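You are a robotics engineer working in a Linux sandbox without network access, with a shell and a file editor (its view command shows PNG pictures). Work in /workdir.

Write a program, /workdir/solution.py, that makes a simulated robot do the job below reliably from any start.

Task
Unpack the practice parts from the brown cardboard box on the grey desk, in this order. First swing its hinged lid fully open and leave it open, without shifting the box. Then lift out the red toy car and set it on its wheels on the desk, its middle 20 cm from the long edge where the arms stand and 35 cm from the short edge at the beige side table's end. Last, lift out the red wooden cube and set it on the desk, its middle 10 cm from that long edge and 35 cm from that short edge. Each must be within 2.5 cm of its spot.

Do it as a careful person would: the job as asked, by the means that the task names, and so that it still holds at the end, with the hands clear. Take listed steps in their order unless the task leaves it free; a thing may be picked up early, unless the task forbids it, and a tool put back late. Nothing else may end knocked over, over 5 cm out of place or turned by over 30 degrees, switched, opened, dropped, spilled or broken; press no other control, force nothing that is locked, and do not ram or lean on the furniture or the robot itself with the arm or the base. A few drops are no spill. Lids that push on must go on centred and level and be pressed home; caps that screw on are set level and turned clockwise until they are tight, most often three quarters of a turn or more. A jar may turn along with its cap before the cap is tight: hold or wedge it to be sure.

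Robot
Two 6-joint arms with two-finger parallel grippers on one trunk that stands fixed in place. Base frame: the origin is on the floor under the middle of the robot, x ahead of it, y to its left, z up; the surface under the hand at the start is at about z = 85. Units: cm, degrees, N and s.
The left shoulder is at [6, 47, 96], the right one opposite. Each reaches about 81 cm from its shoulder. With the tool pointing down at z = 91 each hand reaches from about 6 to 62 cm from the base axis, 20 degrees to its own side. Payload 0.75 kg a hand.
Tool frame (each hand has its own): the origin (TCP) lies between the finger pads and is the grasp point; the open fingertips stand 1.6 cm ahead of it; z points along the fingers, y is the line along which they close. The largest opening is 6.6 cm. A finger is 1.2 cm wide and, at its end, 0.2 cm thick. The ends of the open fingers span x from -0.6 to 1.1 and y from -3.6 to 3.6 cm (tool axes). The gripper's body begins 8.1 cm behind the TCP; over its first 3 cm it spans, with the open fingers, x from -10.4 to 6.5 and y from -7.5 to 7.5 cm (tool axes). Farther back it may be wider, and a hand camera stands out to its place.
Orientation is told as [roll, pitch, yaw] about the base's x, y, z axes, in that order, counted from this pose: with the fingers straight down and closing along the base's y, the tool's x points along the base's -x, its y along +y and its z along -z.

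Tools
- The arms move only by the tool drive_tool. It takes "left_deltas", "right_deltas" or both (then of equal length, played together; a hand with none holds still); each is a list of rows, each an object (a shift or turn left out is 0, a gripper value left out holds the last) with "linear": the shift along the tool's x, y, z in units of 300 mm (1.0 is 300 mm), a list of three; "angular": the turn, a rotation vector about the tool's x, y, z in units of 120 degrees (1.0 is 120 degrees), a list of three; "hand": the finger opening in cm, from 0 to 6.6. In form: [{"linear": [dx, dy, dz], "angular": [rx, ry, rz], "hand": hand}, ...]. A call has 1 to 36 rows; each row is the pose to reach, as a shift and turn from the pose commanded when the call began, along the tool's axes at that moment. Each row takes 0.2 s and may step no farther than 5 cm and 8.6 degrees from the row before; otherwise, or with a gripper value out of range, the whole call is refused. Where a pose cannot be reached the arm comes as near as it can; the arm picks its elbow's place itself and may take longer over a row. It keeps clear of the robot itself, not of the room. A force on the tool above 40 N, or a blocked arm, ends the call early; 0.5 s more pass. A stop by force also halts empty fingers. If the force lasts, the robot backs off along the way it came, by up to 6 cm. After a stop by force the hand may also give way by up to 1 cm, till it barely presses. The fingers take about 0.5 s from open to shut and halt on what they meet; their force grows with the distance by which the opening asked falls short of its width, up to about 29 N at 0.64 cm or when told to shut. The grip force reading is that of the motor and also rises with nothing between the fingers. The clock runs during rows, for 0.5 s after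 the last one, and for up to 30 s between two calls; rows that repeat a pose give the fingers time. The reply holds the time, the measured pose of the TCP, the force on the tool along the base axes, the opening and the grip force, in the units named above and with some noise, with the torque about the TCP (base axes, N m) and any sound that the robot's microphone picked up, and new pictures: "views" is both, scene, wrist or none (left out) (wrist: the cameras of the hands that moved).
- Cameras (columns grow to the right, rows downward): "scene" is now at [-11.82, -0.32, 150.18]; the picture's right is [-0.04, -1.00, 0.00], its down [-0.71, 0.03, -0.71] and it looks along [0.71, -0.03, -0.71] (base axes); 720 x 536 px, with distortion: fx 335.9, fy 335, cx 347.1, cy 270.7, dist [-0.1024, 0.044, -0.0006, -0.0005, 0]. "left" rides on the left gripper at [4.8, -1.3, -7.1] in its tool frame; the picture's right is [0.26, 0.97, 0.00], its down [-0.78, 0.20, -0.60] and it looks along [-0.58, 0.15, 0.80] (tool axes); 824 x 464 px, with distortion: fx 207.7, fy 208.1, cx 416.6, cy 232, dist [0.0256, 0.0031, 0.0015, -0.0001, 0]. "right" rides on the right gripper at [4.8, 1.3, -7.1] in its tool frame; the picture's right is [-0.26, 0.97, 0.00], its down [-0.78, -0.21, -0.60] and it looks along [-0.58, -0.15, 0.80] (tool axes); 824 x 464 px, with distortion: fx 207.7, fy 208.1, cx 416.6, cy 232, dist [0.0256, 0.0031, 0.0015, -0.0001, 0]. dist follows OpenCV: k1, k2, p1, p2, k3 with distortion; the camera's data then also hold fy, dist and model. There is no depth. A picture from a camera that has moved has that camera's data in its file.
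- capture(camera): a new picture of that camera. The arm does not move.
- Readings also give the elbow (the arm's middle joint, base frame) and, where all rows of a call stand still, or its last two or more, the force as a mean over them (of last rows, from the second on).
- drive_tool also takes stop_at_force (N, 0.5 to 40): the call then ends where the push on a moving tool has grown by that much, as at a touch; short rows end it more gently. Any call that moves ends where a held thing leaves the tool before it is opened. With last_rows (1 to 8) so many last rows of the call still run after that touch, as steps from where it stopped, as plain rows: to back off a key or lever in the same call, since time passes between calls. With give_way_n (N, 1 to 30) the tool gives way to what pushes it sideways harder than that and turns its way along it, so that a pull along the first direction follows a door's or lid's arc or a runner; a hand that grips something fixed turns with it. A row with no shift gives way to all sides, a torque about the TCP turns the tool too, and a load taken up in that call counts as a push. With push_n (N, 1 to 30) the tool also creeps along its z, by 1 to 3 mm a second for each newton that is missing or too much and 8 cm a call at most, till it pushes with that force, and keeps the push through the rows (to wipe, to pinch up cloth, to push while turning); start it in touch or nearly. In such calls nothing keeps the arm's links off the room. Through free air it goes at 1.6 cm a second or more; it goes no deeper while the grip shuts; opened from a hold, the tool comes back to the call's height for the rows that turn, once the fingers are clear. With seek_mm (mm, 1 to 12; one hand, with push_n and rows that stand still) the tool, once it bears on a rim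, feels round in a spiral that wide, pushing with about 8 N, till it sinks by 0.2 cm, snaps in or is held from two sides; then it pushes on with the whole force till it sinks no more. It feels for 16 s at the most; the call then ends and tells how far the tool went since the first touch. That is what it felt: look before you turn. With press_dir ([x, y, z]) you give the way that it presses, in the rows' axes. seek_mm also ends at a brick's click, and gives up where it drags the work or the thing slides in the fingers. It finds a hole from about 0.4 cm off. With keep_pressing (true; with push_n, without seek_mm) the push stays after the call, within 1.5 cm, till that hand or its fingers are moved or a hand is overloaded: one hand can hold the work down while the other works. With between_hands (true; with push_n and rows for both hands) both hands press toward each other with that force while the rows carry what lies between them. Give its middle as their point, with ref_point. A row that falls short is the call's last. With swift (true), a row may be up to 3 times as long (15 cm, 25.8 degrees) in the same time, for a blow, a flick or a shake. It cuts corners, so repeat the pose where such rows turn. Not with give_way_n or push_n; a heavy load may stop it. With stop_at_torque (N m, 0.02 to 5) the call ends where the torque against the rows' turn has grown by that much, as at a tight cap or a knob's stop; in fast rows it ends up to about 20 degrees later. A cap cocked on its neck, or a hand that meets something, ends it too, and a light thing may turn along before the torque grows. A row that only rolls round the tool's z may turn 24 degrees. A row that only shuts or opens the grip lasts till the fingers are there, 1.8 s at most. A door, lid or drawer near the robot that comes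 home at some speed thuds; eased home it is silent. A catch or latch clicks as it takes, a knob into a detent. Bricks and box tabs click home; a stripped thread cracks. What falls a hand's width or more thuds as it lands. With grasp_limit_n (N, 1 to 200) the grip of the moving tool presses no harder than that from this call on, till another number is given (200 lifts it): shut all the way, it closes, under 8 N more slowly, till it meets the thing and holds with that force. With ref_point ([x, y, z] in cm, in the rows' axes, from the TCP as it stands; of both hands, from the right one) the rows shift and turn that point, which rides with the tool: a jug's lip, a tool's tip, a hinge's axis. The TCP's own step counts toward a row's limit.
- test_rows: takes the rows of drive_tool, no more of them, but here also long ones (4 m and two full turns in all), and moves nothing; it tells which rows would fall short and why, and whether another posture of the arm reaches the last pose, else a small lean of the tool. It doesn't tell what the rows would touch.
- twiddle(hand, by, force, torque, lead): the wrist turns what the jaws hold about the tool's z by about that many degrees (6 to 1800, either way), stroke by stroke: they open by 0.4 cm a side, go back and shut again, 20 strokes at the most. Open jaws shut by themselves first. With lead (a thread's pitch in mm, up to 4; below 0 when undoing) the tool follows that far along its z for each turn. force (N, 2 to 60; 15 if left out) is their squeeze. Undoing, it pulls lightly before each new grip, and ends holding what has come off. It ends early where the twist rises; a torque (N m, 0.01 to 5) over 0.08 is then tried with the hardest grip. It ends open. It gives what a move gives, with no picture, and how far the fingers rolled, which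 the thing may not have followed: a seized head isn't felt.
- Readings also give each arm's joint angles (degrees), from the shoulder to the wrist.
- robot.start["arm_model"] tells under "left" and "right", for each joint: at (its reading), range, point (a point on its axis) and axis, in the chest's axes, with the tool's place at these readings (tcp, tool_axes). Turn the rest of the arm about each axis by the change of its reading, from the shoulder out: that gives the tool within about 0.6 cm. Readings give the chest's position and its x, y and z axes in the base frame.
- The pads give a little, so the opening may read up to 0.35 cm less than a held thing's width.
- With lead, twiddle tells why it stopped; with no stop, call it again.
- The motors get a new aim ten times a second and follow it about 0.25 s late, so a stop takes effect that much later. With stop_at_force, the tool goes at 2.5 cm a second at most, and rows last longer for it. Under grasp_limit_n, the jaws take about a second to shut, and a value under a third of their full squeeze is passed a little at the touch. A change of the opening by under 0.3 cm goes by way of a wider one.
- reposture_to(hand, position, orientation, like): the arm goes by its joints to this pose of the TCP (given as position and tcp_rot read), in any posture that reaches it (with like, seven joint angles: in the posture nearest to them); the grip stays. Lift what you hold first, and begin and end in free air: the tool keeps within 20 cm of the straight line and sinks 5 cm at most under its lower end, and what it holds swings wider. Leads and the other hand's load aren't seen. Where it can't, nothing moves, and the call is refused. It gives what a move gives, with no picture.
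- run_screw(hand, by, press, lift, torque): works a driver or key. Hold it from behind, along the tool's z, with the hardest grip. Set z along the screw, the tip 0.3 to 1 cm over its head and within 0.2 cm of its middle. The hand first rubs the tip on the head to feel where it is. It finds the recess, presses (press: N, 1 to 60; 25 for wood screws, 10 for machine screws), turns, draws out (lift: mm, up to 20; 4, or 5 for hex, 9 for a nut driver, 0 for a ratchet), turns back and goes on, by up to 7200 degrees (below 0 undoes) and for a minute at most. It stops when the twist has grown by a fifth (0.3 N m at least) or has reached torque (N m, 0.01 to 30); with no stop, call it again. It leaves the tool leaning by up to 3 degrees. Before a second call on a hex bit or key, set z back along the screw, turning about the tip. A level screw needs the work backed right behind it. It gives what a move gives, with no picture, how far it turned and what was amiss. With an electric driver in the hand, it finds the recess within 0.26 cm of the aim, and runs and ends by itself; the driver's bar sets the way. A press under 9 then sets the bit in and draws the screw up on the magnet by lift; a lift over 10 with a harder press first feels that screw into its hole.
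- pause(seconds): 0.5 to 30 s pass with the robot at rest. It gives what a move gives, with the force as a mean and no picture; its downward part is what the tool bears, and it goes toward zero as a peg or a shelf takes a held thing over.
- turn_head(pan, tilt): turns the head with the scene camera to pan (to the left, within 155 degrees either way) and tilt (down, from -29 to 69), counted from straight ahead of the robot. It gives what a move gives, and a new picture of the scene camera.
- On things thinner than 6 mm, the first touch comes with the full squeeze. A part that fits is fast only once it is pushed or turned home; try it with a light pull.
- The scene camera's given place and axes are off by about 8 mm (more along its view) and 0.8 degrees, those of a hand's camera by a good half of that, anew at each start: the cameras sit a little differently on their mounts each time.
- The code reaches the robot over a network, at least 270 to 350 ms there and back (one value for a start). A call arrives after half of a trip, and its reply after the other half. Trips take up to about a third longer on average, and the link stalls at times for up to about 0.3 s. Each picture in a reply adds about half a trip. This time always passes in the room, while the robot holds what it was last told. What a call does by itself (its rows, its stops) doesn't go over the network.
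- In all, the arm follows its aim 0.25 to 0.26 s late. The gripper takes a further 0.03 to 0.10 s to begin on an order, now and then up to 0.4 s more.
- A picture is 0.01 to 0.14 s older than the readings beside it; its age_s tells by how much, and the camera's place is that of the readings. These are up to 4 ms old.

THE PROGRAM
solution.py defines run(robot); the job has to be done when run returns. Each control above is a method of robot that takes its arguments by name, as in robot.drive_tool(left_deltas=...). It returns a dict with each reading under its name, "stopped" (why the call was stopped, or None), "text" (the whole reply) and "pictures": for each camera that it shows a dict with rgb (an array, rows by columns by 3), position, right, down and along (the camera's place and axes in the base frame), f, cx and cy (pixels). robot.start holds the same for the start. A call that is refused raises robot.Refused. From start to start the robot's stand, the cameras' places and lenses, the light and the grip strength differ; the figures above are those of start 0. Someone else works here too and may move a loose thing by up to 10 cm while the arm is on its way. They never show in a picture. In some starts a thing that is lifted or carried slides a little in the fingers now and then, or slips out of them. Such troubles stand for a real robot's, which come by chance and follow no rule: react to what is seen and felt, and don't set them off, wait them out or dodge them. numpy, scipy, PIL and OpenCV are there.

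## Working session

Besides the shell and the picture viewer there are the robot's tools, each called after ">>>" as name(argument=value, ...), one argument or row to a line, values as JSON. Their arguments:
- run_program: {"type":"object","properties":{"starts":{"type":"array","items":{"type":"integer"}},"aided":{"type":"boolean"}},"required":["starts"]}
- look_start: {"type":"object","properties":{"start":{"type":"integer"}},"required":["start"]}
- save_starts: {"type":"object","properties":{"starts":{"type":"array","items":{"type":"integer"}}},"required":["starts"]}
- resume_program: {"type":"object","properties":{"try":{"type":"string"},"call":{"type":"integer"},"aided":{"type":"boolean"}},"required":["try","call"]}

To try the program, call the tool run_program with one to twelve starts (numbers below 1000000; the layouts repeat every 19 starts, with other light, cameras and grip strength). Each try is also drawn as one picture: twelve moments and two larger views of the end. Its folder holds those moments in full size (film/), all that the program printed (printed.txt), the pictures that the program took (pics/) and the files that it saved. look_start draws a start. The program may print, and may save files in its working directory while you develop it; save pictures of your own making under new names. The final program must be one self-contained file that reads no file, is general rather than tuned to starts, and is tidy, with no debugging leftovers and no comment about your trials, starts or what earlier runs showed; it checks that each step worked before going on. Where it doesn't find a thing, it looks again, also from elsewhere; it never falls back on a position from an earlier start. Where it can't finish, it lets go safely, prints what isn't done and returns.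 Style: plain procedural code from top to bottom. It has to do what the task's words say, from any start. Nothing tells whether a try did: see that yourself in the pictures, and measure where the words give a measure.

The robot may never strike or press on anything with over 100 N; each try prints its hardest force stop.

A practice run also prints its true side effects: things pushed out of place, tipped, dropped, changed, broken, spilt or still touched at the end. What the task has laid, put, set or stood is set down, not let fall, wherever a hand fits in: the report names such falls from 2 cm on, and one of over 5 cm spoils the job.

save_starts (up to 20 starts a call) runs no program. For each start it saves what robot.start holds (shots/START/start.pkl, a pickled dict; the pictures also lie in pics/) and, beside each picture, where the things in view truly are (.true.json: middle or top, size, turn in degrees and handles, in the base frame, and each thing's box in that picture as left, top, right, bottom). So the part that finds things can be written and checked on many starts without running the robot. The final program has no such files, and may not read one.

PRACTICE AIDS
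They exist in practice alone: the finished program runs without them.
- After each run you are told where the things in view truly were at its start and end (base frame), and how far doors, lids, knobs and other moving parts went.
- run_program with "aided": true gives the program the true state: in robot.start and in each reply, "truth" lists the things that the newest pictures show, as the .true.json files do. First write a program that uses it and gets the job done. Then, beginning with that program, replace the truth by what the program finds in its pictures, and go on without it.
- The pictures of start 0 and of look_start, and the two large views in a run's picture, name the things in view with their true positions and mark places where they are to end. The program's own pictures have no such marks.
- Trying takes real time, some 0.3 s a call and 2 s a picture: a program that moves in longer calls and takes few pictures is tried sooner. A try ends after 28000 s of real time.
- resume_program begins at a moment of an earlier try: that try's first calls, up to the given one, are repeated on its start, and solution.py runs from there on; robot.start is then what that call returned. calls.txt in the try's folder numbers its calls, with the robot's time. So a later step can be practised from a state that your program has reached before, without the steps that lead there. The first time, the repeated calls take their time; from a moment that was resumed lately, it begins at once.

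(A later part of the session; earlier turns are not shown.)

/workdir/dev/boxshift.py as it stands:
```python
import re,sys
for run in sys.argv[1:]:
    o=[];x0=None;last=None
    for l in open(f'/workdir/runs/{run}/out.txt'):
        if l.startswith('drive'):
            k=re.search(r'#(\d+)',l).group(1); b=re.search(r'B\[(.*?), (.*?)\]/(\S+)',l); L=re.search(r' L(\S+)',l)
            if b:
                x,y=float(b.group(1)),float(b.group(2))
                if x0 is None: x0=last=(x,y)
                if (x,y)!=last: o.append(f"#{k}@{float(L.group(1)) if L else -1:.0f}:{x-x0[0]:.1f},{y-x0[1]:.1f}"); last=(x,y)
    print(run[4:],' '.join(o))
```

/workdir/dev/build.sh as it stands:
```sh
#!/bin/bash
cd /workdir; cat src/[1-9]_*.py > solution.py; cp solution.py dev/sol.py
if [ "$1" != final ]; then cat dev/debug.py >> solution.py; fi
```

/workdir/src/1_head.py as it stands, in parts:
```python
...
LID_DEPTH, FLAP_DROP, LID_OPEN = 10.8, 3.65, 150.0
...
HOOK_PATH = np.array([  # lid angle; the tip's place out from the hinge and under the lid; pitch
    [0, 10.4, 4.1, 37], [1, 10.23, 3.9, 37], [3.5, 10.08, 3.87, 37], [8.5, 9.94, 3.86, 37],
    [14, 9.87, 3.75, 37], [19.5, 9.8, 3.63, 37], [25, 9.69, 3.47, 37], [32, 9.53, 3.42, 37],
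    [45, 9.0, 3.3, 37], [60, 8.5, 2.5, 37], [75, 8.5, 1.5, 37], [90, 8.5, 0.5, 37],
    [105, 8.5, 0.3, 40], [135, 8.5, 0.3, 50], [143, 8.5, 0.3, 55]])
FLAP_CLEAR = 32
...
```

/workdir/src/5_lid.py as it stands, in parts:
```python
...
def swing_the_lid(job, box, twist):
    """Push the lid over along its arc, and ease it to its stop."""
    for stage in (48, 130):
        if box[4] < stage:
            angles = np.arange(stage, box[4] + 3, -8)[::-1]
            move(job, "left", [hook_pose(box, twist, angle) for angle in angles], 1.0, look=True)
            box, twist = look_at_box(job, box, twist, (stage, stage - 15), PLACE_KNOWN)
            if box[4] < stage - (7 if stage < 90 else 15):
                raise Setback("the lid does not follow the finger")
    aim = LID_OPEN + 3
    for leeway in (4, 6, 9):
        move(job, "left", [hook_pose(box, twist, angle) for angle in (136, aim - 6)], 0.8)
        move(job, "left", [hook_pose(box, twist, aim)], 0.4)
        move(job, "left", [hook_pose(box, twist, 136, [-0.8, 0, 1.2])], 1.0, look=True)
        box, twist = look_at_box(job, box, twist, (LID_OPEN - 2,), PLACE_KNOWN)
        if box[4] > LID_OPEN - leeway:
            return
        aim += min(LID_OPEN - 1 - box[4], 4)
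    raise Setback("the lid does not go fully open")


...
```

>>> run_program(
  starts=[0,1,2,3,4,6,10,13,16,17],
  aided=true,
)

```text
start 0: the program ran to its end; ended at 61 s after 23 calls; force stops 0; side effects: none; picture: runs/047_start0/film.png
truly, at the start (base frame, cm): mailer box lid middle [39.4, 15.0, 89.3], turned to -0.0 degrees (shut 0.0, open 150.0); grey desk front strip top [38.5, 25.0, 85.0], turned -90.0 degrees; cardboard mailer box middle [40.5, 15.0, 87.2], turned -90.0 degrees; pendant reset key middle [65.2, 6.6, 89.7], slid to -0.0 (shut 0.0, open 0.2)
truly, at the end (base frame, cm): mailer box lid middle [51.2, 15.0, 93.1], turned to 150.0 degrees (shut 0.0, open 150.0); toy car middle [40.8, 8.9, 87.0], turned -90.0 degrees; grey desk front strip top [38.5, 25.0, 85.0], turned -90.0 degrees; wooden cube middle [40.7, 22.0, 87.4], turned -90.0 degrees; cardboard mailer box middle [40.8, 15.0, 87.2], turned -90.0 degrees; toy car wheel middle [40.8, 11.6, 86.1], turned to -3.1 degrees (shut 0.0, open 360.0); toy car wheel middle [40.8, 6.3, 86.1], turned to -3.1 degrees (shut 0.0, open 360.0)
truly, parts that move: mailer box lid turns from 0 (shut) to 150 (open) degrees: -0 at the start, -0 to 150 on the way, 150 at the end; pendant reset key slides from 0 (shut) to 2 (open) mm: -0 at the start, -0 to -0 on the way, -0 at the end; toy car wheel turns from 0 (shut) to 360 (open) degrees: -1.2 at the start, -3.1 to 0.7 on the way, -3.1 at the end; pendant teach switch turns from 0 (shut) to 70 (open) degrees: 0 at the start, 0 to 0 on the way, 0 at the end; emergency stop button slides from 0 (shut) to 4 (open) mm: 0 at the start, 0 to 0 on the way, 0 at the end; laptop space bar slides from 0 (shut) to 2 (open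) mm: -0 at the start, -0 to -0 on the way, -0 at the end; toy car wheel turns from 0 (shut) to 360 (open) degrees: -3.1 at the start, -3.1 to -3.1 on the way, -3.1 at the end; toy car wheel turns from 0 (shut) to 360 (open) degrees: -3.1 at the start, -3.1 to -3.1 on the way, -3.1 at the end
Done: the lid is open, and the car and the cube are on their spots.

start 1: the program ran to its end; ended at 61 s after 23 calls; force stops 0; side effects: none; picture: runs/047_start1/film.png
truly, at the start (base frame, cm): mailer box lid middle [34.4, 10.0, 89.3], turned to -0.0 degrees (shut 0.0, open 150.0); grey desk front strip top [33.5, 20.0, 85.0], turned -90.0 degrees; cardboard mailer box middle [35.5, 10.0, 87.2], turned -90.0 degrees; pendant reset key middle [60.2, 1.6, 89.7], slid to -0.0 (shut 0.0, open 0.2); teach pendant middle [64.9, 3.7, 88.1], turned -89.0 degrees
truly, at the end (base frame, cm): mailer box lid middle [46.2, 9.9, 93.1], turned to 150.0 degrees (shut 0.0, open 150.0); toy car middle [35.8, 3.9, 87.0], turned -90.0 degrees; grey desk front strip top [33.5, 20.0, 85.0], turned -90.0 degrees; wooden cube middle [35.8, 16.9, 87.4], turned -90.0 degrees; cardboard mailer box middle [35.8, 9.9, 87.2], turned -90.0 degrees; board eraser middle [56.0, 61.5, 86.5], turned -6.0 degrees; toy car wheel middle [35.8, 6.5, 86.1], turned to -1.4 degrees (shut 0.0, open 360.0)
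truly, parts that move: mailer box lid turns from 0 (shut) to 150 (open) degrees: -0 at the start, -0 to 150 on the way, 150 at the end; pendant reset key slides from 0 (shut) to 2 (open) mm: -0 at the start, -0 to -0 on the way, -0 at the end; toy car wheel turns from 0 (shut) to 360 (open) degrees: 1 at the start, -1.4 to 1 on the way, -1.4 at the end; pendant teach switch turns from 0 (shut) to 70 (open) degrees: 0 at the start, 0 to 0 on the way, 0 at the end; emergency stop button slides from 0 (shut) to 4 (open) mm: 0 at the start, 0 to 0 on the way, 0 at the end; laptop space bar slides from 0 (shut) to 2 (open) mm: -0 at the start, -0 to -0 on the way, -0 at the end
Done: the lid is open, and the car and the cube are on their spots.

start 2: the program ran to its end; ended at 101 s after 38 calls; force stops 0; side effects: none; picture: runs/047_start2/film.png
truly, at the start (base frame, cm): mailer box lid middle [34.4, 15.0, 89.3], turned to -0.0 degrees (shut 0.0, open 150.0); grey desk front strip top [33.5, 25.0, 85.0], turned -90.0 degrees; cardboard mailer box middle [35.5, 15.0, 87.2], turned -90.0 degrees; pendant reset key middle [60.2, 6.6, 89.7], slid to -0.0 (shut 0.0, open 0.2); teach pendant middle [64.9, 8.7, 88.1], turned -89.0 degrees
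truly, at the end (base frame, cm): mailer box lid middle [46.2, 14.9, 93.1], turned to 150.0 degrees (shut 0.0, open 150.0); toy car middle [35.8, 8.8, 87.0], turned -90.0 degrees; wooden cube middle [35.7, 21.9, 87.4], turned -90.0 degrees; cardboard mailer box middle [35.8, 14.9, 87.2], turned -90.0 degrees; toy car wheel middle [35.8, 11.5, 86.1], turned to 0.8 degrees (shut 0.0, open 360.0); toy car wheel middle [35.8, 6.2, 86.1], turned to 1.0 degrees (shut 0.0, open 360.0); board eraser middle [56.0, 66.5, 86.5], turned -6.0 degrees
truly, parts that move: mailer box lid turns from 0 (shut) to 150 (open) degrees: -0 at the start, -0 to 150 on the way, 150 at the end; pendant reset key slides from 0 (shut) to 2 (open) mm: -0 at the start, -0 to -0 on the way, -0 at the end; toy car wheel turns from 0 (shut) to 360 (open) degrees: 1.8 at the start, 0.7 to 1.8 on the way, 0.8 at the end; pendant teach switch turns from 0 (shut) to 70 (open) degrees: 0 at the start, 0 to 0 on the way, 0 at the end; emergency stop button slides from 0 (shut) to 4 (open) mm: 0 at the start, 0 to 0 on the way, 0 at the end; laptop space bar slides from 0 (shut) to 2 (open) mm: -0 at the start, -0 to -0 on the way, -0 at the end; toy car wheel turns from 0 (shut) to 360 (open) degrees: 0.8 at the start, 0.8 to 0.8 on the way, 0.8 at the end; toy car wheel turns from 0 (shut) to 360 (open) degrees: 1 at the start, 1 to 1 on the way, 1 at the end
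Once more: the flap slipped off the finger
Done: the lid is open, and the car and the cube are on their spots.

start 3: the program ran to its end; ended at 59 s after 23 calls; force stops 0; side effects: none; picture: runs/047_start3/film.png
truly, at the start (base frame, cm): mailer box lid middle [39.4, 15.0, 89.3], turned to -0.0 degrees (shut 0.0, open 150.0); grey desk front strip top [38.5, 25.0, 85.0], turned -90.0 degrees; cardboard mailer box middle [40.5, 15.0, 87.2], turned -90.0 degrees; pendant reset key middle [65.2, 6.6, 89.7], slid to -0.0 (shut 0.0, open 0.2)
truly, at the end (base frame, cm): mailer box lid middle [51.3, 15.0, 93.1], turned to 150.0 degrees (shut 0.0, open 150.0); toy car middle [41.0, 8.8, 87.0], turned -89.0 degrees; grey desk front strip top [38.5, 25.0, 85.0], turned -90.0 degrees; wooden cube middle [40.8, 21.8, 87.4], turned -89.0 degrees; cardboard mailer box middle [40.9, 14.8, 87.2], turned -89.0 degrees; toy car wheel middle [40.9, 11.4, 86.1], turned to -1.7 degrees (shut 0.0, open 360.0); toy car wheel middle [41.0, 6.1, 86.1], turned to -1.5 degrees (shut 0.0, open 360.0)
truly, parts that move: mailer box lid turns from 0 (shut) to 150 (open) degrees: -0 at the start, -0 to 150 on the way, 150 at the end; pendant reset key slides from 0 (shut) to 2 (open) mm: -0 at the start, -0 to -0 on the way, -0 at the end; toy car wheel turns from 0 (shut) to 360 (open) degrees: 1.2 at the start, -2 to 1.2 on the way, -1.7 at the end; pendant teach switch turns from 0 (shut) to 70 (open) degrees: 0 at the start, 0 to 0 on the way, 0 at the end; emergency stop button slides from 0 (shut) to 4 (open) mm: 0 at the start, 0 to 0 on the way, 0 at the end; laptop space bar slides from 0 (shut) to 2 (open) mm: -0 at the start, -0 to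 -0 on the way, -0 at the end; toy car wheel turns from 0 (shut) to 360 (open) degrees: -1.7 at the start, -1.7 to -1.7 on the way, -1.7 at the end; toy car wheel turns from 0 (shut) to 360 (open) degrees: -1.5 at the start, -1.5 to -1.5 on the way, -1.5 at the end
Done: the lid is open, and the car and the cube are on their spots.

start 4: the program ran to its end; ended at 60 s after 23 calls; force stops 0; side effects: none; picture: runs/047_start4/film.png
truly, at the start (base frame, cm): mailer box lid middle [34.4, 10.0, 89.3], turned to -0.0 degrees (shut 0.0, open 150.0); grey desk front strip top [33.5, 20.0, 85.0], turned -90.0 degrees; cardboard mailer box middle [35.5, 10.0, 87.2], turned -90.0 degrees; pendant reset key middle [60.2, 1.6, 89.7], slid to -0.0 (shut 0.0, open 0.2); teach pendant middle [64.9, 3.7, 88.1], turned -89.0 degrees
truly, at the end (base frame, cm): mailer box lid middle [46.4, 9.9, 93.1], turned to 150.0 degrees (shut 0.0, open 150.0); toy car middle [36.0, 3.8, 87.0], turned -90.0 degrees; grey desk front strip top [33.5, 20.0, 85.0], turned -90.0 degrees; wooden cube middle [36.0, 16.8, 87.4], turned -90.0 degrees; cardboard mailer box middle [36.0, 9.8, 87.2], turned -90.0 degrees; board eraser middle [56.0, 61.5, 86.5], turned -6.0 degrees; toy car wheel middle [36.0, 6.4, 86.1], turned to 0.0 degrees (shut 0.0, open 360.0)
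truly, parts that move: mailer box lid turns from 0 (shut) to 150 (open) degrees: -0 at the start, -0 to 150 on the way, 150 at the end; pendant reset key slides from 0 (shut) to 2 (open) mm: -0 at the start, -0 to -0 on the way, -0 at the end; toy car wheel turns from 0 (shut) to 360 (open) degrees: 3.1 at the start, -0.1 to 3.1 on the way, 0 at the end; pendant teach switch turns from 0 (shut) to 70 (open) degrees: 0 at the start, 0 to 0 on the way, 0 at the end; emergency stop button slides from 0 (shut) to 4 (open) mm: 0 at the start, 0 to 0 on the way, 0 at the end
Done: the lid is open, and the car and the cube are on their spots.

start 6: the program ran to its end; ended at 62 s after 23 calls; force stops 0; side effects: none; picture: runs/047_start6/film.png
truly, at the start (base frame, cm): mailer box lid middle [39.4, 15.0, 89.3], turned to -0.0 degrees (shut 0.0, open 150.0); grey desk front strip top [38.5, 25.0, 85.0], turned -90.0 degrees; cardboard mailer box middle [40.5, 15.0, 87.2], turned -90.0 degrees; pendant reset key middle [65.2, 6.6, 89.7], slid to -0.0 (shut 0.0, open 0.2)
truly, at the end (base frame, cm): mailer box lid middle [51.5, 14.8, 93.1], turned to 150.0 degrees (shut 0.0, open 150.0); toy car middle [41.0, 8.8, 87.0], turned -90.0 degrees; grey desk front strip top [38.5, 25.0, 85.0], turned -90.0 degrees; wooden cube middle [41.0, 21.8, 87.4], turned -90.0 degrees; cardboard mailer box middle [41.0, 14.8, 87.2], turned -90.0 degrees; toy car wheel middle [41.0, 11.4, 86.1], turned to -2.9 degrees (shut 0.0, open 360.0); toy car wheel middle [41.1, 6.1, 86.1], turned to -2.7 degrees (shut 0.0, open 360.0)
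truly, parts that move: mailer box lid turns from 0 (shut) to 150 (open) degrees: -0 at the start, -0 to 150 on the way, 150 at the end; pendant reset key slides from 0 (shut) to 2 (open) mm: -0 at the start, -0 to -0 on the way, -0 at the end; toy car wheel turns from 0 (shut) to 360 (open) degrees: 0.7 at the start, -2.9 to 0.7 on the way, -2.9 at the end; pendant teach switch turns from 0 (shut) to 70 (open) degrees: 0 at the start, 0 to 0 on the way, 0 at the end; emergency stop button slides from 0 (shut) to 4 (open) mm: 0 at the start, 0 to 0 on the way, 0 at the end; laptop space bar slides from 0 (shut) to 2 (open) mm: -0 at the start, -0 to -0 on the way, -0 at the end; toy car wheel turns from 0 (shut) to 360 (open) degrees: -2.9 at the start, -2.9 to -2.9 on the way, -2.9 at the end; toy car wheel turns from 0 (shut) to 360 (open) degrees: -2.7 at the start, -2.7 to -2.7 on the way, -2.7 at the end
Done: the lid is open, and the car and the cube are on their spots.

start 10: the program ran to its end; ended at 61 s after 23 calls; force stops 0; side effects: none; picture: runs/047_start10/film.png
truly, at the start (base frame, cm): mailer box lid middle [34.4, 10.0, 89.3], turned to -0.0 degrees (shut 0.0, open 150.0); grey desk front strip top [33.5, 20.0, 85.0], turned -90.0 degrees; cardboard mailer box middle [35.5, 10.0, 87.2], turned -90.0 degrees; pendant reset key middle [60.2, 1.6, 89.7], slid to -0.0 (shut 0.0, open 0.2); teach pendant middle [64.9, 3.7, 88.1], turned -89.0 degrees
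truly, at the end (base frame, cm): mailer box lid middle [46.3, 9.9, 93.1], turned to 150.0 degrees (shut 0.0, open 150.0); toy car middle [35.9, 3.8, 87.0], turned -90.0 degrees; grey desk front strip top [33.5, 20.0, 85.0], turned -90.0 degrees; wooden cube middle [35.9, 16.8, 87.4], turned -90.0 degrees; cardboard mailer box middle [35.9, 9.8, 87.2], turned -90.0 degrees; board eraser middle [56.0, 61.5, 86.5], turned -6.0 degrees; toy car wheel middle [35.9, 6.4, 86.1], turned to -0.8 degrees (shut 0.0, open 360.0)
truly, parts that move: mailer box lid turns from 0 (shut) to 150 (open) degrees: -0 at the start, -0 to 150 on the way, 150 at the end; pendant reset key slides from 0 (shut) to 2 (open) mm: -0 at the start, -0 to -0 on the way, -0 at the end; toy car wheel turns from 0 (shut) to 360 (open) degrees: 3.2 at the start, -0.8 to 3.2 on the way, -0.8 at the end; pendant teach switch turns from 0 (shut) to 70 (open) degrees: 0 at the start, 0 to 0 on the way, 0 at the end; emergency stop button slides from 0 (shut) to 4 (open) mm: 0 at the start, 0 to 0 on the way, 0 at the end; laptop space bar slides from 0 (shut) to 2 (open) mm: -0 at the start, -0 to -0 on the way, -0 at the end; toy car wheel turns from 0 (shut) to 360 (open) degrees: -0.8 at the start, -0.8 to -0.8 on the way, -0.8 at the end; toy car wheel turns from 0 (shut) to 360 (open) degrees: -0.7 at the start, -0.7 to -0.7 on the way, -0.7 at the end
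Done: the lid is open, and the car and the cube are on their spots.

start 13: the program ran to its end; ended at 61 s after 23 calls; force stops 0; side effects: none; picture: runs/047_start13/film.png
truly, at the start (base frame, cm): mailer box lid middle [34.4, 15.0, 89.3], turned to -0.0 degrees (shut 0.0, open 150.0); grey desk front strip top [33.5, 25.0, 85.0], turned -90.0 degrees; cardboard mailer box middle [35.5, 15.0, 87.2], turned -90.0 degrees; pendant reset key middle [60.2, 6.6, 89.7], slid to -0.0 (shut 0.0, open 0.2); teach pendant middle [64.9, 8.7, 88.1], turned -89.0 degrees
truly, at the end (base frame, cm): mailer box lid middle [46.5, 14.9, 93.1], turned to 150.0 degrees (shut 0.0, open 150.0); toy car middle [36.0, 8.8, 87.0], turned -90.0 degrees; grey desk front strip top [33.5, 25.0, 85.0], turned -90.0 degrees; wooden cube middle [36.0, 21.8, 87.4], turned -90.0 degrees; cardboard mailer box middle [36.0, 14.8, 87.2], turned -90.0 degrees; toy car wheel middle [36.0, 11.4, 86.1], turned to -0.9 degrees (shut 0.0, open 360.0); toy car wheel middle [36.1, 6.1, 86.1], turned to -0.8 degrees (shut 0.0, open 360.0); board eraser middle [56.0, 66.5, 86.5], turned -6.0 degrees
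truly, parts that move: mailer box lid turns from 0 (shut) to 150 (open) degrees: -0 at the start, -0 to 150 on the way, 150 at the end; pendant reset key slides from 0 (shut) to 2 (open) mm: -0 at the start, -0 to -0 on the way, -0 at the end; toy car wheel turns from 0 (shut) to 360 (open) degrees: 2.1 at the start, -0.9 to 2.1 on the way, -0.9 at the end; pendant teach switch turns from 0 (shut) to 70 (open) degrees: 0 at the start, 0 to 0 on the way, 0 at the end; emergency stop button slides from 0 (shut) to 4 (open) mm: 0 at the start, 0 to 0 on the way, 0 at the end; laptop space bar slides from 0 (shut) to 2 (open) mm: -0 at the start, -0 to -0 on the way, -0 at the end; toy car wheel turns from 0 (shut) to 360 (open) degrees: -0.9 at the start, -0.9 to -0.9 on the way, -0.9 at the end; toy car wheel turns from 0 (shut) to 360 (open) degrees: -0.8 at the start, -0.8 to -0.8 on the way, -0.8 at the end
Done: the lid is open, and the car and the cube are on their spots.

start 16: the program ran to its end; ended at 62 s after 23 calls; force stops 0; side effects: none; picture: runs/047_start16/film.png
truly, at the start (base frame, cm): mailer box lid middle [34.4, 15.0, 89.3], turned to -0.0 degrees (shut 0.0, open 150.0); grey desk front strip top [33.5, 25.0, 85.0], turned -90.0 degrees; cardboard mailer box middle [35.5, 15.0, 87.2], turned -90.0 degrees; pendant reset key middle [60.2, 6.6, 89.7], slid to -0.0 (shut 0.0, open 0.2)
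truly, at the end (base frame, cm): mailer box lid middle [46.5, 14.8, 93.1], turned to 150.0 degrees (shut 0.0, open 150.0); toy car middle [36.0, 8.8, 87.0], turned -90.0 degrees; grey desk front strip top [33.5, 25.0, 85.0], turned -90.0 degrees; wooden cube middle [36.0, 21.8, 87.4], turned -90.0 degrees; cardboard mailer box middle [36.0, 14.8, 87.2], turned -90.0 degrees; toy car wheel middle [36.0, 11.4, 86.1], turned to -1.0 degrees (shut 0.0, open 360.0); toy car wheel middle [36.0, 6.1, 86.1], turned to -0.9 degrees (shut 0.0, open 360.0); board eraser middle [56.0, 66.5, 86.5], turned -6.0 degrees
truly, parts that move: mailer box lid turns from 0 (shut) to 150 (open) degrees: -0 at the start, -0 to 150 on the way, 150 at the end; pendant reset key slides from 0 (shut) to 2 (open) mm: -0 at the start, -0 to -0 on the way, -0 at the end; toy car wheel turns from 0 (shut) to 360 (open) degrees: 1.6 at the start, -1.1 to 1.6 on the way, -1 at the end; pendant teach switch turns from 0 (shut) to 70 (open) degrees: 0 at the start, 0 to 0 on the way, 0 at the end; emergency stop button slides from 0 (shut) to 4 (open) mm: 0 at the start, 0 to 0 on the way, 0 at the end; laptop space bar slides from 0 (shut) to 2 (open) mm: -0 at the start, -0 to -0 on the way, -0 at the end; toy car wheel turns from 0 (shut) to 360 (open) degrees: -1 at the start, -1 to -1 on the way, -1 at the end; toy car wheel turns from 0 (shut) to 360 (open) degrees: -0.9 at the start, -0.9 to -0.9 on the way, -0.9 at the end
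Done: the lid is open, and the car and the cube are on their spots.

start 17: the program ran to its end; ended at 62 s after 23 calls; force stops 0; side effects: none; picture: runs/047_start17/film.png
truly, at the start (base frame, cm): mailer box lid middle [34.4, 15.0, 89.3], turned to -0.0 degrees (shut 0.0, open 150.0); grey desk front strip top [33.5, 25.0, 85.0], turned -90.0 degrees; cardboard mailer box middle [35.5, 15.0, 87.2], turned -90.0 degrees; pendant reset key middle [60.2, 6.6, 89.7], slid to -0.0 (shut 0.0, open 0.2); teach pendant middle [64.9, 8.7, 88.1], turned -89.0 degrees
truly, at the end (base frame, cm): mailer box lid middle [46.4, 14.9, 93.1], turned to 150.0 degrees (shut 0.0, open 150.0); toy car middle [36.0, 8.8, 87.0], turned -90.0 degrees; grey desk front strip top [33.5, 25.0, 85.0], turned -90.0 degrees; wooden cube middle [35.9, 21.8, 87.4], turned -90.0 degrees; cardboard mailer box middle [36.0, 14.8, 87.2], turned -90.0 degrees; toy car wheel middle [36.0, 11.4, 86.1], turned to 0.8 degrees (shut 0.0, open 360.0); toy car wheel middle [36.0, 6.1, 86.1], turned to 1.0 degrees (shut 0.0, open 360.0); board eraser middle [56.0, 66.5, 86.5], turned -6.0 degrees
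truly, parts that move: mailer box lid turns from 0 (shut) to 150 (open) degrees: -0 at the start, -0 to 150 on the way, 150 at the end; pendant reset key slides from 0 (shut) to 2 (open) mm: -0 at the start, -0 to -0 on the way, -0 at the end; toy car wheel turns from 0 (shut) to 360 (open) degrees: 2.3 at the start, 0.8 to 2.3 on the way, 0.8 at the end; pendant teach switch turns from 0 (shut) to 70 (open) degrees: 0 at the start, 0 to 0 on the way, 0 at the end; emergency stop button slides from 0 (shut) to 4 (open) mm: 0 at the start, 0 to 0 on the way, 0 at the end; laptop space bar slides from 0 (shut) to 2 (open) mm: -0 at the start, -0 to -0 on the way, -0 at the end; toy car wheel turns from 0 (shut) to 360 (open) degrees: 0.8 at the start, 0.8 to 0.8 on the way, 0.8 at the end; toy car wheel turns from 0 (shut) to 360 (open) degrees: 1 at the start, 1 to 1 on the way, 1 at the end
Done: the lid is open, and the car and the cube are on their spots.
```

```bash
cd /workdir && python3 dev/boxshift.py $(ls runs | grep -E "^047"); grep -E "^drive #(7|8|9|10|11|12|13|14) |hand_look" runs/047_start2/out.txt | sed -n 5,18p | cut -c1-150
```

```text
start0 #10@6:0.1,0.0 #11@13:0.2,0.0 #12@19:0.3,0.0 #14@32:0.3,0.1 #15@49:0.4,0.1 #16@124:0.3,0.0
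start1 #10@5:0.1,0.0 #11@14:0.2,-0.1 #14@33:0.2,0.0 #15@52:0.3,-0.1 #18@150:0.5,-0.1 #19@150:0.3,-0.1
start10 #10@6:0.2,-0.1 #11@13:0.2,-0.2 #13@26:0.3,-0.2 #14@32:0.4,-0.1 #15@54:0.4,-0.2 #18@150:0.5,-0.2 #19@150:0.4,-0.2
start13 #10@7:0.3,-0.1 #11@14:0.4,-0.1 #14@33:0.5,-0.1 #15@51:0.5,-0.2 #18@150:0.7,-0.2 #19@150:0.5,-0.2
start16 #10@8:0.3,-0.1 #11@14:0.3,-0.2 #13@26:0.4,-0.2 #14@34:0.5,-0.2 #18@150:0.7,-0.2 #19@150:0.5,-0.2
start17 #10@7:0.2,-0.1 #11@14:0.3,-0.1 #14@32:0.4,-0.1 #15@48:0.5,-0.1 #18@150:0.6,-0.1 #19@150:0.5,-0.2
start2 #10@6:0.2,-0.1 #29@30:0.3,-0.1 #33@150:0.4,-0.1 #34@150:0.3,-0.1
start3 #10@6:0.2,-0.1 #11@14:0.3,-0.1 #14@31:0.4,-0.1 #15@52:0.4,-0.2 #18@150:0.6,-0.2 #19@150:0.4,-0.2
start4 #8@-0:0.1,0.0 #10@5:0.2,-0.1 #11@15:0.4,-0.1 #14@32:0.5,-0.1 #15@54:0.5,-0.2 #18@150:0.7,-0.2 #19@150:0.5,-0.2
start6 #10@6:0.3,-0.1 #12@20:0.4,-0.1 #13@25:0.4,-0.2 #14@34:0.5,-0.1 #15@53:0.5,-0.2 #18@150:0.6,-0.2 #19@150:0.5,-0.2
hand_look    box[34.39 15.04 84.72 -0.69  0.  ] tw[ 2.3  -1.88 -0.64] sh0.98 tip[-0.37 -0.7   0.62]
drive #7 t24.4 l n3 [29.67, 13.98, 88.86] [51.7, -2.5, -90.1] F[-2.8, 4.7, 5.4] w6.61 L-0.0 B[35.5, 15.0]/-90.0
hand_look    box[34.37 15.21 84.71 -0.78  0.  ] tw[ 2.26 -1.88 -0.58] sh0.95 tip[-0.09 -0.96  0.5 ]
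drive #8 t26.2 l n1 [29.79, 14.08, 88.85] [51.6, -2.1, -90.2] F[-1.5, 2.2, -0.5] w6.61 L-0.0 B[35.5, 15.0]/-90.0
drive #9 t27.5 l n2 [29.68, 14.22, 88.81] [51.1, -1.3, -90.1] F[1.0, -0.1, -9.4] w6.61 L-0.0 B[35.5, 15.0]/-90.0
drive #10 t29.1 l n4 [29.62, 14.05, 90.55] [51.5, -2.1, -89.8] F[1.8, 0.6, -11.5] w6.61 L6.3 B[35.7, 14.9]/-90.0
drive #11 t30.5 l n3 [29.47, 13.97, 91.84] [51.9, -2.9, -90.1] F[1.7, 1.5, -10.4] w6.61 L12.8 B[35.7, 14.9]/-90.0
drive #12 t31.9 l n3 [29.37, 13.94, 93.03] [51.8, -2.6, -90.1] F[1.9, 1.3, -10.0] w6.61 L18.3 B[35.7, 14.9]/-90.0
drive #13 t33.4 l n3 [29.49, 13.92, 94.06] [51.6, -2.3, -90.4] F[-0.4, -0.2, -10.7] w6.61 L18.9 B[35.7, 14.9]/-90.0
drive #14 t35.0 l n4 [30.03, 13.98, 95.37] [51.9, -2.4, -90.3] F[0.1, 1.1, -9.9] w6.61 L18.9 B[35.7, 14.9]/-90.0
hand_look    box[34.75 14.27 84.77 -0.65 19.19] tw[ 2.26 -1.13 -1.02] sh1.00 tip[-0.16  0.    6.95]
hand_look    box[34.84 14.25 84.9  -0.64 18.37] tw[ 2.27 -1.89 -1.01] sh1.00 tip[-0.2   0.03  6.81]
hand_look    box[34.91 14.23 85.04 -0.63 17.53] tw[ 2.25 -2.68 -1.04] sh0.98 tip[-0.22  0.05  6.66]
hand_look    box[34.92 13.96 84.88 -0.24 18.52] tw[ 2.23 -1.6  -0.45] sh1.00 tip[-5.59  0.49 11.94]
```

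```bash
cd /workdir && cat > dev/t_stop.py <<'E'
import pickle,glob,numpy as np,sys,re
rows=[]
for run in sorted(glob.glob('runs/0[34]*_start*')):
    try: txt=open(run+'/out.txt').read().split('\n')
    except Exception: continue
    dr=[(i,l) for i,l in enumerate(txt) if l.startswith('drive')]
    def L(l):
        m=re.search(r' L(\S+)',l); return float(m.group(1)) if m else None
    for j,(i,l) in enumerate(dr[:-3]):
        if L(l) and 110<L(l)<142 and txt[i+1].startswith('hand_look') and int(re.search(r'#(\d+)',l).group(1))<22:
            a,b,c=dr[j+1],dr[j+2],dr[j+3]
            est=re.search(r'box\[([^]]*)\]',txt[i+1]).group(1).split()[-1]
            m=re.search(r'box\[([^]]*)\]',txt[c[0]+1]); est2=m.group(1).split()[-1] if m else 'nan'
            tl=lambda s: (re.search(r'(?:car|cube)\[[^]]*\]/\S+?/(\d+)',s) or [0,-1])[1]
            rows.append((L(l),float(est),L(a[1]) or -1,float(tl(a[1])),L(b[1]) or -1,float(tl(b[1])),L(c[1]) or -1,float(est2)))
            break
r=np.array(rows); print(len(r)); np.set_printoptions(precision=1,suppress=True,linewidth=160)
for k,n in enumerate(['L@130','est','L@147','tilt','L@153','tilt','L after','est']): print(n.ljust(8),np.nanpercentile(r[:,k],[0,5,25,50,75,95,100]))
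E
python3 dev/t_stop.py
```

```text
34
L@130    [124.5 125.4 126.7 129.4 131.7 133.6 134.5]
est      [124.5 126.2 128.1 131.1 132.2 134.2 134.7]
L@147    [127.4 146.6 149.  149.3 150.  150.  150. ]
tilt     [0. 0. 0. 0. 0. 1. 1.]
L@153    [127.4 150.  150.  150.  150.  150.  150. ]
tilt     [0.  1.7 3.  3.5 4.  6.  6. ]
L after  [127.4 150.  150.  150.  150.  150.  150. ]
est      [146.9 148.2 148.7 149.5 150.1 151.1 151.6]
```

```bash
cd /workdir && python3 - <<'E'
p='src/1_head.py'; s=open(p).read()
old=s[s.index("    [0, 10.4, 4.1, 37]"):s.index("    [105, 8.5, 0.3, 40]")]
new="""    [0, 10.4, 4.1, 37], [1, 10.26, 3.9, 37], [3.5, 10.19, 3.87, 37], [8.5, 10.1, 3.86, 37],
    [14, 10.02, 3.75, 37], [19.5, 9.94, 3.63, 37], [25, 9.84, 3.47, 37], [32, 9.7, 3.42, 37],
    [45, 9.2, 3.3, 37], [60, 8.5, 2.5, 37], [75, 8.5, 1.5, 37], [90, 8.5, 0.5, 37],
"""
open(p,'w').write(s.replace(old,new))
p='src/5_lid.py'; s=open(p).read()
s=s.replace("    aim = LID_OPEN + 3\n","    aim = LID_OPEN\n")
open(p,'w').write(s)
E
printf '\nSTEPS = ("lid",)\n' > dev/scenH2.py; bash dev/build.sh && cat dev/scenH2.py >> solution.py && python3 -c "import solution; print(solution.HOOK_PATH[:10,1])"
```

```text
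[10.4  10.26 10.19 10.1  10.02  9.94  9.84  9.7   9.2   8.5 ]
```

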